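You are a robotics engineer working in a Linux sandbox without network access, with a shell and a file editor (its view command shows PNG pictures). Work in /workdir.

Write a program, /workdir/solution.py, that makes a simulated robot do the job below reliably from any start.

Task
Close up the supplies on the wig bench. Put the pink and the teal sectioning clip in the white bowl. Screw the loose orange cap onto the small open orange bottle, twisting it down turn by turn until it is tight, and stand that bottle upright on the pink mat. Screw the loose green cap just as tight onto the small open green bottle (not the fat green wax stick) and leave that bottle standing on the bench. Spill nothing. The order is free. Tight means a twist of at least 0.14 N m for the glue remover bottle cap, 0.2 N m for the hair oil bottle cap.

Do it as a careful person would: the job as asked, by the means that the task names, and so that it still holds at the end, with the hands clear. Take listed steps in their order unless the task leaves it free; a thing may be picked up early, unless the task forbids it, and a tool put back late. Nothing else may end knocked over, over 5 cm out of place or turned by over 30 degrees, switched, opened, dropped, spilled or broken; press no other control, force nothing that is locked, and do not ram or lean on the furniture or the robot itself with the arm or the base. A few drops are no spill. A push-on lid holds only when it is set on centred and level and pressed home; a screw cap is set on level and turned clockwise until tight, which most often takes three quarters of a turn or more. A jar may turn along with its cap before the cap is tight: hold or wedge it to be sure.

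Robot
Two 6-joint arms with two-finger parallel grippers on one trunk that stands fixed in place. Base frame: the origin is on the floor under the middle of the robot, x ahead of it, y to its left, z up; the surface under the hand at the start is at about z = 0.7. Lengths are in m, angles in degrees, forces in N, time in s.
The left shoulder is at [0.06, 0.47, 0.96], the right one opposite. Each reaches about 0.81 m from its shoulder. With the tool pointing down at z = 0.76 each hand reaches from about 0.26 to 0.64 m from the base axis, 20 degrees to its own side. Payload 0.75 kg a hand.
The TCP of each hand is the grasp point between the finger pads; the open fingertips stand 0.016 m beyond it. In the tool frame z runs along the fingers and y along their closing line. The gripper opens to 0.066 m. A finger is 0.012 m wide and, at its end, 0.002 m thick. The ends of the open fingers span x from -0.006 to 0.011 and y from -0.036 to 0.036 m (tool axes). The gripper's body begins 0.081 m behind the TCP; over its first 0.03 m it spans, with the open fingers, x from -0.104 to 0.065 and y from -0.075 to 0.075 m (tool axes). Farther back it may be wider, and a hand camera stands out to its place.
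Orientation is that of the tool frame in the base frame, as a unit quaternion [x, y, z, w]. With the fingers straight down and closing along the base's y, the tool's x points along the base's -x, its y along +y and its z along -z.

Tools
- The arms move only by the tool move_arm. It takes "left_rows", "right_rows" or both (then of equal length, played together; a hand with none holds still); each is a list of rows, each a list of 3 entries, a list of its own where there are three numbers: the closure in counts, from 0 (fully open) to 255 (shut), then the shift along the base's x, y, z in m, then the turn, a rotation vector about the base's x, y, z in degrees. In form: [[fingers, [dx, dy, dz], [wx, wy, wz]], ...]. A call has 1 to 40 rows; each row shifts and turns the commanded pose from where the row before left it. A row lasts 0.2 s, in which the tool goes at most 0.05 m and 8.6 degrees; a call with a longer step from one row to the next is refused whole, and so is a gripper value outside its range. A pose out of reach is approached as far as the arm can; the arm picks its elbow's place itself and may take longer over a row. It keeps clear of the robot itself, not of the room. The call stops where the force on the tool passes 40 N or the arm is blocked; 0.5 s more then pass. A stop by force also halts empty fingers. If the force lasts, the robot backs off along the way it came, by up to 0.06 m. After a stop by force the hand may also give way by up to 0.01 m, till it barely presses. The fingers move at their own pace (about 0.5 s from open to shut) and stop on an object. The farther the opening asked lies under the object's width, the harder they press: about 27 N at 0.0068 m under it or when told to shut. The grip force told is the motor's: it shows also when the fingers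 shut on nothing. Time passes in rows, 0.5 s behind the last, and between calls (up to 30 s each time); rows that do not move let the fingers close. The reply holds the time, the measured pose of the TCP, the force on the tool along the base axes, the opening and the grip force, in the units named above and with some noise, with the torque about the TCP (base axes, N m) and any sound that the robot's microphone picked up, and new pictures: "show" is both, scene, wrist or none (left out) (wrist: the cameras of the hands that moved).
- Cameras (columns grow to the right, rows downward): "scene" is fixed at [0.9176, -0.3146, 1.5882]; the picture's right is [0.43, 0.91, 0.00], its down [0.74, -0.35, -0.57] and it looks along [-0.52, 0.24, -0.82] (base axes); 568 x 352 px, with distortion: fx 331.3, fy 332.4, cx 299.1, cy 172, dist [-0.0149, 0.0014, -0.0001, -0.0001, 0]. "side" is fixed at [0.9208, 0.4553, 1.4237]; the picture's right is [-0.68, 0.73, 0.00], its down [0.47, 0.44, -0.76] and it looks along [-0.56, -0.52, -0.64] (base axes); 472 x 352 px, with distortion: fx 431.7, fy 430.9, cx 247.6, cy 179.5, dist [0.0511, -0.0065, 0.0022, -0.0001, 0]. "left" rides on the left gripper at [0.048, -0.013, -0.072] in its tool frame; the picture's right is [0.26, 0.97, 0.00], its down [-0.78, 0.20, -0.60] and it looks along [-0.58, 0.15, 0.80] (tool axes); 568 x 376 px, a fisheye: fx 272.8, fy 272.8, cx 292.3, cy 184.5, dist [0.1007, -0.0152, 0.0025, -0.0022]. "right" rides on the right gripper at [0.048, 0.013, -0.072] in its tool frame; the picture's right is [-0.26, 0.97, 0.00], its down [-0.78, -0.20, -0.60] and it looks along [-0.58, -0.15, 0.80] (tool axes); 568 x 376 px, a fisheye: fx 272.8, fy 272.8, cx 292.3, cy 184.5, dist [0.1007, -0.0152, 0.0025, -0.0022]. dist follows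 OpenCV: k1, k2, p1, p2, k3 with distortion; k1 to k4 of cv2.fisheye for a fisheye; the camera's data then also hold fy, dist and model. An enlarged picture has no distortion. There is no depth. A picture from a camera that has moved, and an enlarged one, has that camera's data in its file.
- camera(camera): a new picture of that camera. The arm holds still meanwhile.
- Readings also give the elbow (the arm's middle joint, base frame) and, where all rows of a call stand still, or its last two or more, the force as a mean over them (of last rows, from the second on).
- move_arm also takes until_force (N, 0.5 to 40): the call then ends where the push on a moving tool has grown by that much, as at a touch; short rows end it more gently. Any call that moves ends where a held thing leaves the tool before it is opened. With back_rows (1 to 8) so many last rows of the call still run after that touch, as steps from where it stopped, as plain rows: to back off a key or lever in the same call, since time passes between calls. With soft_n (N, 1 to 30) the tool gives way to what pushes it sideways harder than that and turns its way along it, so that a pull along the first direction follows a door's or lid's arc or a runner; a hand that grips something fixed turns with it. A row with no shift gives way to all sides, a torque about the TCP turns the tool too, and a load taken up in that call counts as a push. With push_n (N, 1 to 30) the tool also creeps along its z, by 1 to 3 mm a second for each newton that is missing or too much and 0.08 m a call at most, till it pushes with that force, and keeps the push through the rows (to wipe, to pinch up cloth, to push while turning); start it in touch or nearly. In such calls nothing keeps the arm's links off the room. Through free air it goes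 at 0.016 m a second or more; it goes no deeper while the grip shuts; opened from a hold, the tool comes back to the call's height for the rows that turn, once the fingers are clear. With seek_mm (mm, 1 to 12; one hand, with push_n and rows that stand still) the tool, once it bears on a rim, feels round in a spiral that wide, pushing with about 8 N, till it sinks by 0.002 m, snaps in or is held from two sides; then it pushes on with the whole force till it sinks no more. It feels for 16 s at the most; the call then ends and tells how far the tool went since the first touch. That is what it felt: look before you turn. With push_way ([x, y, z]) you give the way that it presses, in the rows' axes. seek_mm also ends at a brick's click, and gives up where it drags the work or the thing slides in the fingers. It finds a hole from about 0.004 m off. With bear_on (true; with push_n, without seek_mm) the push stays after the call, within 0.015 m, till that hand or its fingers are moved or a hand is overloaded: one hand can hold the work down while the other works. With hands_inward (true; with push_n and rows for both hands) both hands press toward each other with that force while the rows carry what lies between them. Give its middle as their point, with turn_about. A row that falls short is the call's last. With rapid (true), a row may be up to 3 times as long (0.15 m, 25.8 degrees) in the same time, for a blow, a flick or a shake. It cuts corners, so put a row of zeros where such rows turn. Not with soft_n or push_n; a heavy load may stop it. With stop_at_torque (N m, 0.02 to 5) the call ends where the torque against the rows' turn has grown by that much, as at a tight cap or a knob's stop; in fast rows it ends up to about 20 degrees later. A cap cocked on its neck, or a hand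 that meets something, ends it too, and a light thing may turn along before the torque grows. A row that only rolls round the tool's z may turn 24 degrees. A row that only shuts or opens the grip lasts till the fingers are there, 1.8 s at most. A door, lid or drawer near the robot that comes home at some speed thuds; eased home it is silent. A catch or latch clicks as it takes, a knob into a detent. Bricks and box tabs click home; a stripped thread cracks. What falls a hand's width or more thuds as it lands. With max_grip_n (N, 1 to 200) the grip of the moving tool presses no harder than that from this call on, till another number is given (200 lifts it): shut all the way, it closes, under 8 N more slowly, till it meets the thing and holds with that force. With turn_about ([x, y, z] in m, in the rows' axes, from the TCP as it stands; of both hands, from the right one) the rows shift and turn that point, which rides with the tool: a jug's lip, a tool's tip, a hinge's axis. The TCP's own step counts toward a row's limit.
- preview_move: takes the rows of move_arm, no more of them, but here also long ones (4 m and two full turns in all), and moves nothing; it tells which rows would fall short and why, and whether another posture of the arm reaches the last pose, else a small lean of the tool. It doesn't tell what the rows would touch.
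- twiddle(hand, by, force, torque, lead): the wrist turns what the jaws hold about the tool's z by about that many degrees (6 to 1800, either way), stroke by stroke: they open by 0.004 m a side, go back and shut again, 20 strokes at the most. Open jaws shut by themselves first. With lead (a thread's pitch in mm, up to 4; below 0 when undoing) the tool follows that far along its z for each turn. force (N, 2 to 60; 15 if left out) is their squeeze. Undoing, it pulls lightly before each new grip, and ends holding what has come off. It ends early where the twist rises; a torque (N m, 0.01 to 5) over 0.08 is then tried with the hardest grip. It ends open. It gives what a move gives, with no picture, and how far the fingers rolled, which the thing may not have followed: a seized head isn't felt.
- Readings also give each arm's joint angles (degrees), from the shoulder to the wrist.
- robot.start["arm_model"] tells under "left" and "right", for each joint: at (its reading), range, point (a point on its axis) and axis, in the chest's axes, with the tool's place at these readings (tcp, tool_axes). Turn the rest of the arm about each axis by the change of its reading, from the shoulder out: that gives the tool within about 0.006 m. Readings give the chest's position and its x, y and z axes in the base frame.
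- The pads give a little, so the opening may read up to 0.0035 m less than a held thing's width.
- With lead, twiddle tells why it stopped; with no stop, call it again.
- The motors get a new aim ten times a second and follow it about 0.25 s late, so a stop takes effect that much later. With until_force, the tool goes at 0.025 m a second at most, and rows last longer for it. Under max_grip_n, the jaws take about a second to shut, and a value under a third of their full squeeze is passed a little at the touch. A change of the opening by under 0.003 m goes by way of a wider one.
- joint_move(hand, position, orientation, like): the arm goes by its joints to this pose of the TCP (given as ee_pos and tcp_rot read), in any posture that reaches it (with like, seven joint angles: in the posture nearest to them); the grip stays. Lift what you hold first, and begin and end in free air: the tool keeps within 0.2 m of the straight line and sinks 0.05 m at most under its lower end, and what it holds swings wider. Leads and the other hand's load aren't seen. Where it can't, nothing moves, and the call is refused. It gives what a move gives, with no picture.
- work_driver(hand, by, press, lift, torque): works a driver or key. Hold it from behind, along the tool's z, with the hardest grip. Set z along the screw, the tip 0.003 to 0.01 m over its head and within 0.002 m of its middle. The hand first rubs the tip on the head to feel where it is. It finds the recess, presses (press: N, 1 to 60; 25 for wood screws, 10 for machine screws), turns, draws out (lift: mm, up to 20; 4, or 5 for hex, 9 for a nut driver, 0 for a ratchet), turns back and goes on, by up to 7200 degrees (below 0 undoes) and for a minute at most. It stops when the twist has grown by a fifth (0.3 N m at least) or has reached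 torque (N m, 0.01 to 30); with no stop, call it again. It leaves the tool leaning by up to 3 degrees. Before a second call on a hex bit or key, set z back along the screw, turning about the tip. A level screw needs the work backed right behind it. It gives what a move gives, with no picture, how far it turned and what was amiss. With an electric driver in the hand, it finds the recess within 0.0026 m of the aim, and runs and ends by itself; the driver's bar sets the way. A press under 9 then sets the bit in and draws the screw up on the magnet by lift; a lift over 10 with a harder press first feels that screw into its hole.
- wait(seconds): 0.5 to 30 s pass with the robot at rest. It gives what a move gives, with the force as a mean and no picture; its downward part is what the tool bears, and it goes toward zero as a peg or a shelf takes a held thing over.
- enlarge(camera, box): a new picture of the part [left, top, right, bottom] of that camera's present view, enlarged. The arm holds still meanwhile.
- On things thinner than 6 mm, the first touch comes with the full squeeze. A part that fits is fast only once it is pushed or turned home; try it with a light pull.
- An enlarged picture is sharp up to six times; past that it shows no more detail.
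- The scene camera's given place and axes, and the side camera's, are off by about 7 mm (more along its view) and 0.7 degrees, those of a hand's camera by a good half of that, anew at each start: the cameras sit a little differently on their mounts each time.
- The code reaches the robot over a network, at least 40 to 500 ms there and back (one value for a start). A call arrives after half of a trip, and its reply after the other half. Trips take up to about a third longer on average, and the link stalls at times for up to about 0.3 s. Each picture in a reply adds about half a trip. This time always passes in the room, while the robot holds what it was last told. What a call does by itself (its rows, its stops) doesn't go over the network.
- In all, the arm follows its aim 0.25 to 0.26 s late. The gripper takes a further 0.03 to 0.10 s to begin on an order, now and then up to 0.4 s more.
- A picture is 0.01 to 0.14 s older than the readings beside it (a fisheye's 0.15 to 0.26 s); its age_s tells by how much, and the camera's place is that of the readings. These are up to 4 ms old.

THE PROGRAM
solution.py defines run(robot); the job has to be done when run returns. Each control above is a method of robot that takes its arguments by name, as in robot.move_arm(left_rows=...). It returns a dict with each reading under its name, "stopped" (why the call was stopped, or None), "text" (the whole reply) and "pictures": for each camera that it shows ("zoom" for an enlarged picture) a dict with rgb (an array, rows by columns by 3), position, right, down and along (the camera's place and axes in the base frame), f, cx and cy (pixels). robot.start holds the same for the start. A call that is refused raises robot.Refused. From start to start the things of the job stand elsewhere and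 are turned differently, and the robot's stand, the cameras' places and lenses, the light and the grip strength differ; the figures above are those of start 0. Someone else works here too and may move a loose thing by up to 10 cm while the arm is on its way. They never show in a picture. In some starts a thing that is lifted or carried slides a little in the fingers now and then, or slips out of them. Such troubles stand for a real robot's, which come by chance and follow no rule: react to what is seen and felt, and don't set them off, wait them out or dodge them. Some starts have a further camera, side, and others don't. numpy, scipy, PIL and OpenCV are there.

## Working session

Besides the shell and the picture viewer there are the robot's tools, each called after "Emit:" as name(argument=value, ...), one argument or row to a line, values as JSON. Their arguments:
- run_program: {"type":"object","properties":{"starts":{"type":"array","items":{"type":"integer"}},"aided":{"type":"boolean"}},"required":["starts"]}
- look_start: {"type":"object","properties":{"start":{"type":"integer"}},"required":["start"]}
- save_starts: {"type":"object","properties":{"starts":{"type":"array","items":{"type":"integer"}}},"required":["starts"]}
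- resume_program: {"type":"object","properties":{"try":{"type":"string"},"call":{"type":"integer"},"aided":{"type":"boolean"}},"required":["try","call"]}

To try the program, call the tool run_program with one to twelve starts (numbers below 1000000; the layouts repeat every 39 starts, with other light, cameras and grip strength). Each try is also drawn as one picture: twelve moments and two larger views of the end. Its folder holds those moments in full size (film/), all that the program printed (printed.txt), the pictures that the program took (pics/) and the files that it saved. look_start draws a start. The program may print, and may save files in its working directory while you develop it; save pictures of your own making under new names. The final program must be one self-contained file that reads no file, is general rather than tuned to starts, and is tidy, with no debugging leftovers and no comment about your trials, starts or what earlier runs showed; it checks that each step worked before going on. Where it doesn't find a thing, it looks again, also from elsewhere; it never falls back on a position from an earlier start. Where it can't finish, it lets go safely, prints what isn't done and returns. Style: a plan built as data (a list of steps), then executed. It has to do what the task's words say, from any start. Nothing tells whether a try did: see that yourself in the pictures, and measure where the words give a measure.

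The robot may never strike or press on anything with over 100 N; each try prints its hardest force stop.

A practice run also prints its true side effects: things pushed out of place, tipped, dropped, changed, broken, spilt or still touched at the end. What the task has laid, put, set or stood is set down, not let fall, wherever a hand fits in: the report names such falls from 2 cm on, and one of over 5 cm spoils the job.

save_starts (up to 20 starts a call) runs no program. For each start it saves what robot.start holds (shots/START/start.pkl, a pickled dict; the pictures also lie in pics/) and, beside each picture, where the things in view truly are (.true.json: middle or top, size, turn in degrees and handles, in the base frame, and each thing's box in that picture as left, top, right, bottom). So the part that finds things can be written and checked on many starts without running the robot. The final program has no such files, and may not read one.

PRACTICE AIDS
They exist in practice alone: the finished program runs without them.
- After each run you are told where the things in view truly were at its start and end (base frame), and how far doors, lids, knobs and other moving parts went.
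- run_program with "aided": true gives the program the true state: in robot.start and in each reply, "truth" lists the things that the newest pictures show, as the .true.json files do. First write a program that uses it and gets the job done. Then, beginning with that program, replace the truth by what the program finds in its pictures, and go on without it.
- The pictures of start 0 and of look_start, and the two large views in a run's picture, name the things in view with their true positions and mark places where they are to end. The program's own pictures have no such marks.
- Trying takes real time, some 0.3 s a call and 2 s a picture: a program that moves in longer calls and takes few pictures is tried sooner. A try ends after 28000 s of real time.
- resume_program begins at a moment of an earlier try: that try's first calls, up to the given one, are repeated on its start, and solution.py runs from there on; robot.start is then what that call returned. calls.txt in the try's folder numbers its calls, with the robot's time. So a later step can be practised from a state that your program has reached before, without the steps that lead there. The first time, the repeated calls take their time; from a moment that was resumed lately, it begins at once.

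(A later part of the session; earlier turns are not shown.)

View /workdir/runs/037_start227/film.png

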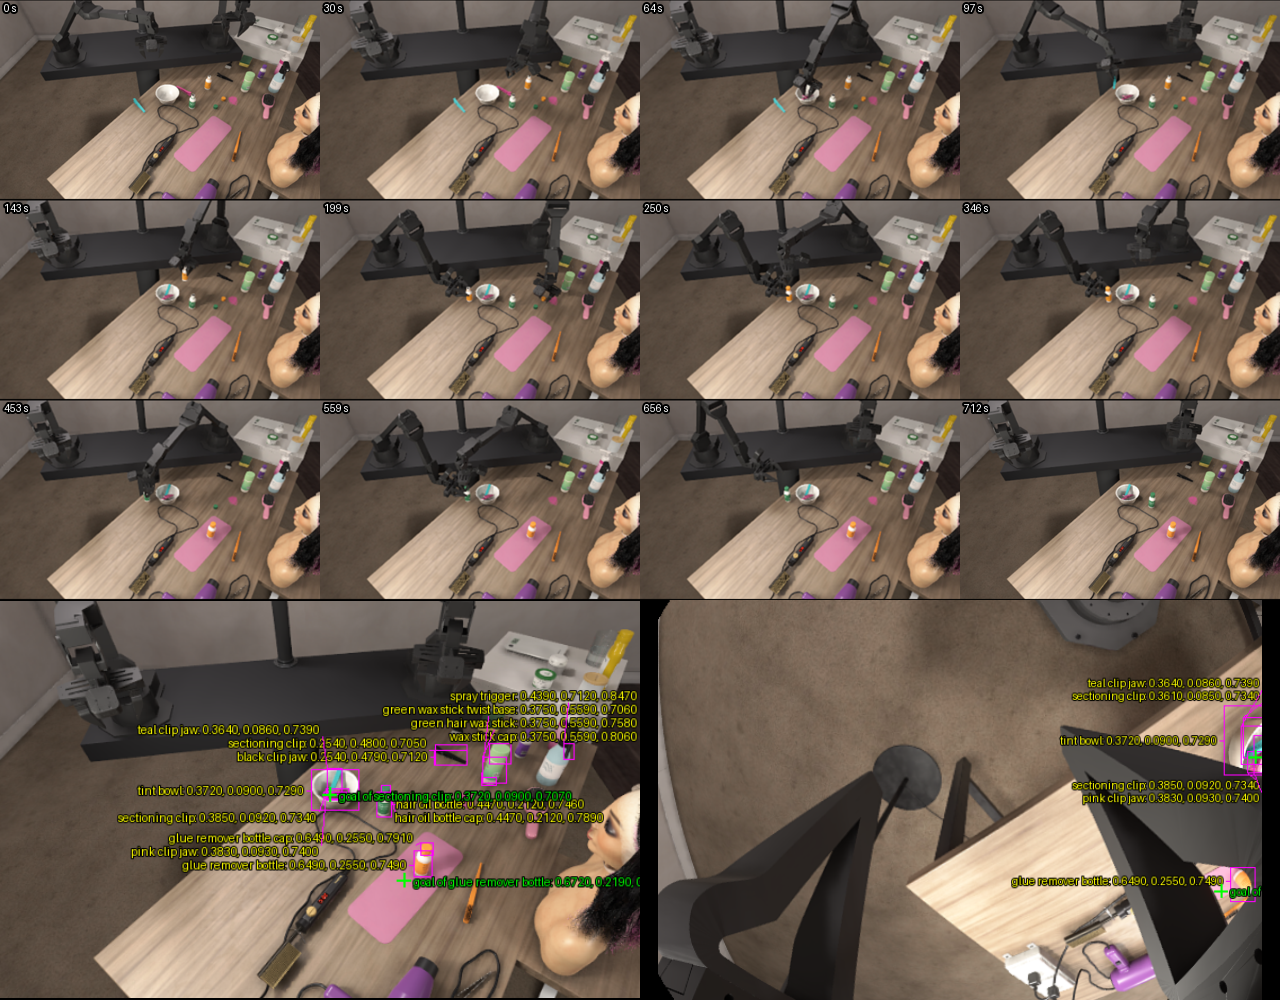

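```bash
cd /workdir && python - <<'E'
import glob,cv2,numpy as np
tiles=[]
for d in sorted(glob.glob('runs/037_*')):
    im=cv2.imread(sorted(glob.glob(d+'/film/*.png'))[-1])
    h,w=im.shape[:2]
    c=im[int(h*.22):int(h*.92),int(w*.28):int(w*.85)]
    c=cv2.resize(c,(500,380),interpolation=cv2.INTER_CUBIC)
    cv2.putText(c,d[-3:],(5,25),0,0.8,(0,255,255),2)
    tiles.append(c)
cv2.imwrite('view/ends.png',np.vstack([np.hstack(tiles[i:i+4]) for i in (0,4,8)]))
E
cmp solution.py runs/037_start233/solution.py && echo same
```

```text
same
```

View /workdir/view/ends.png

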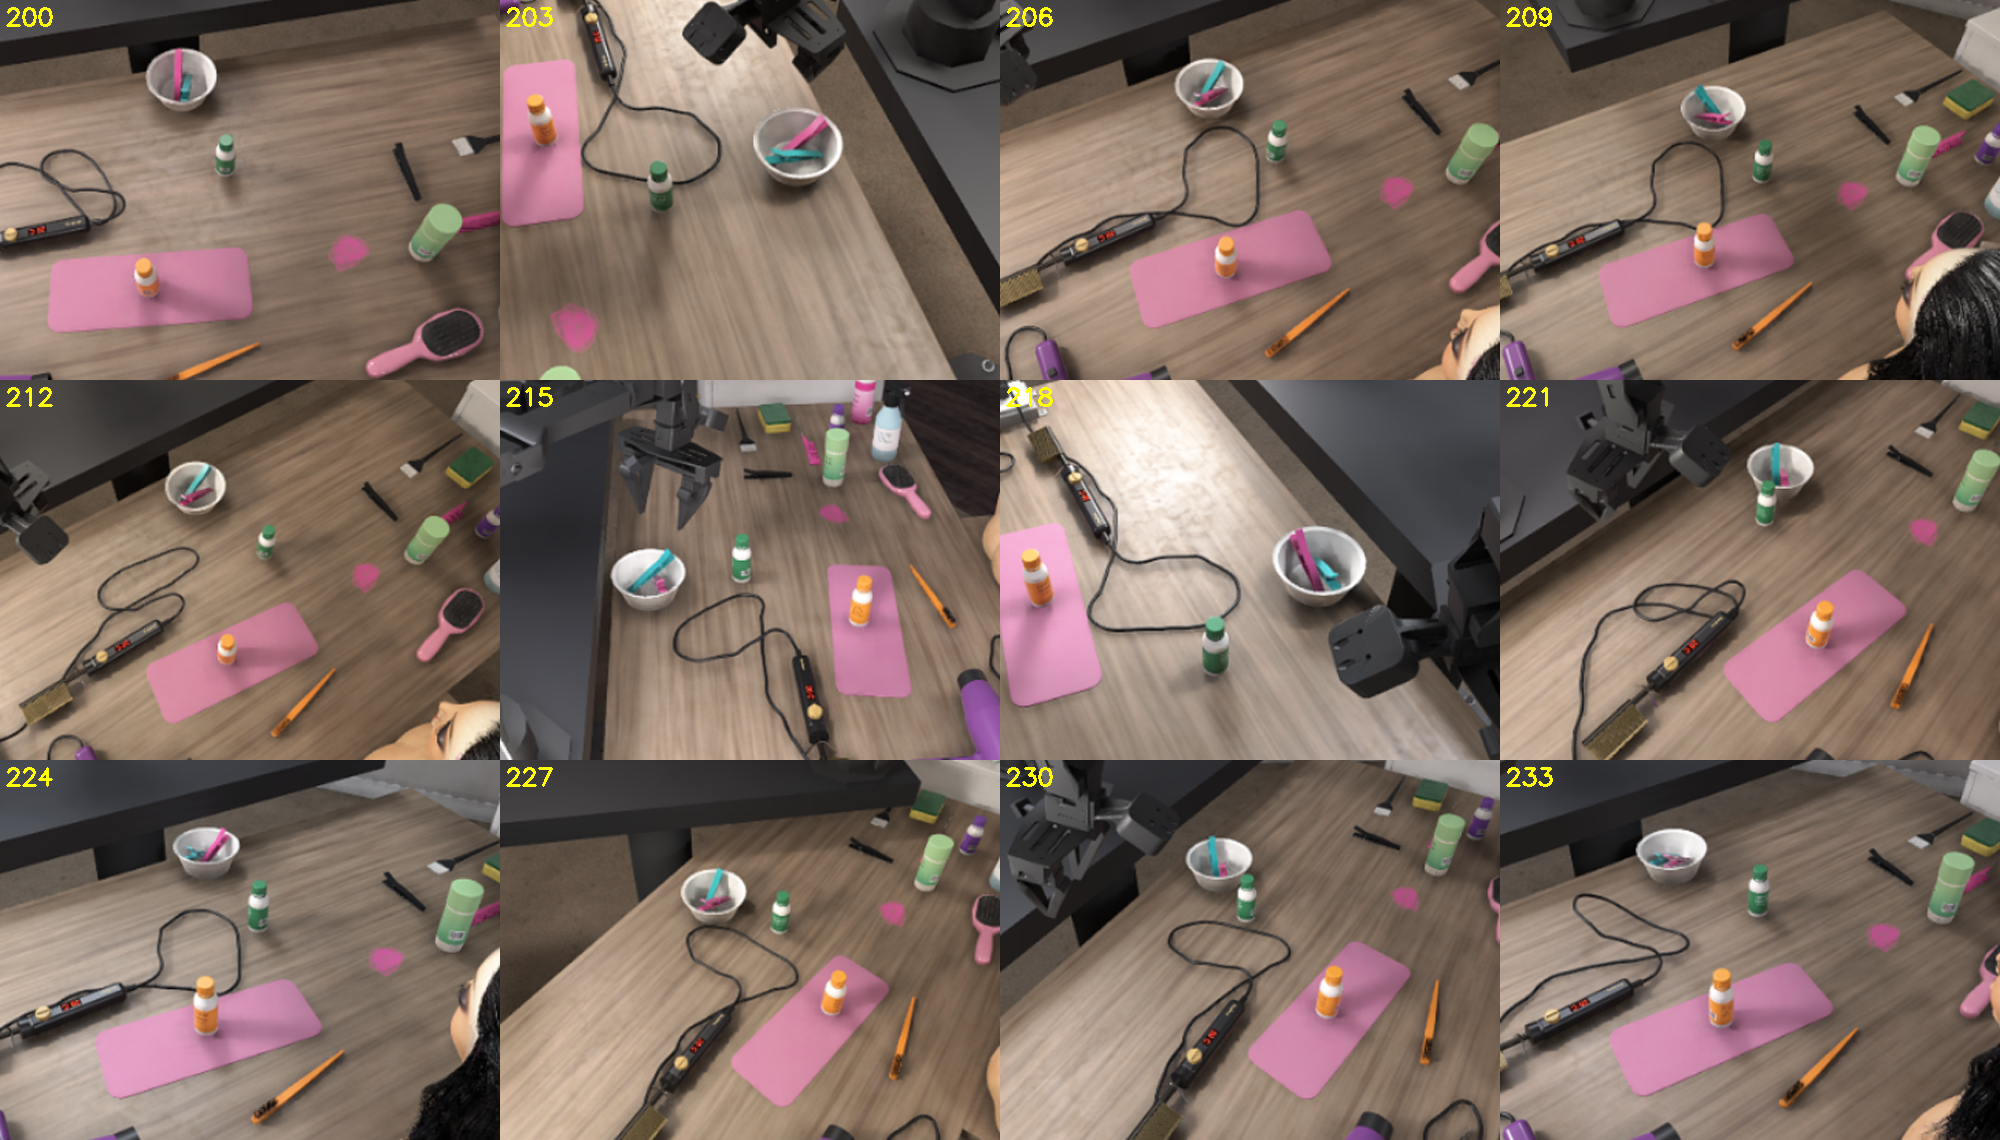

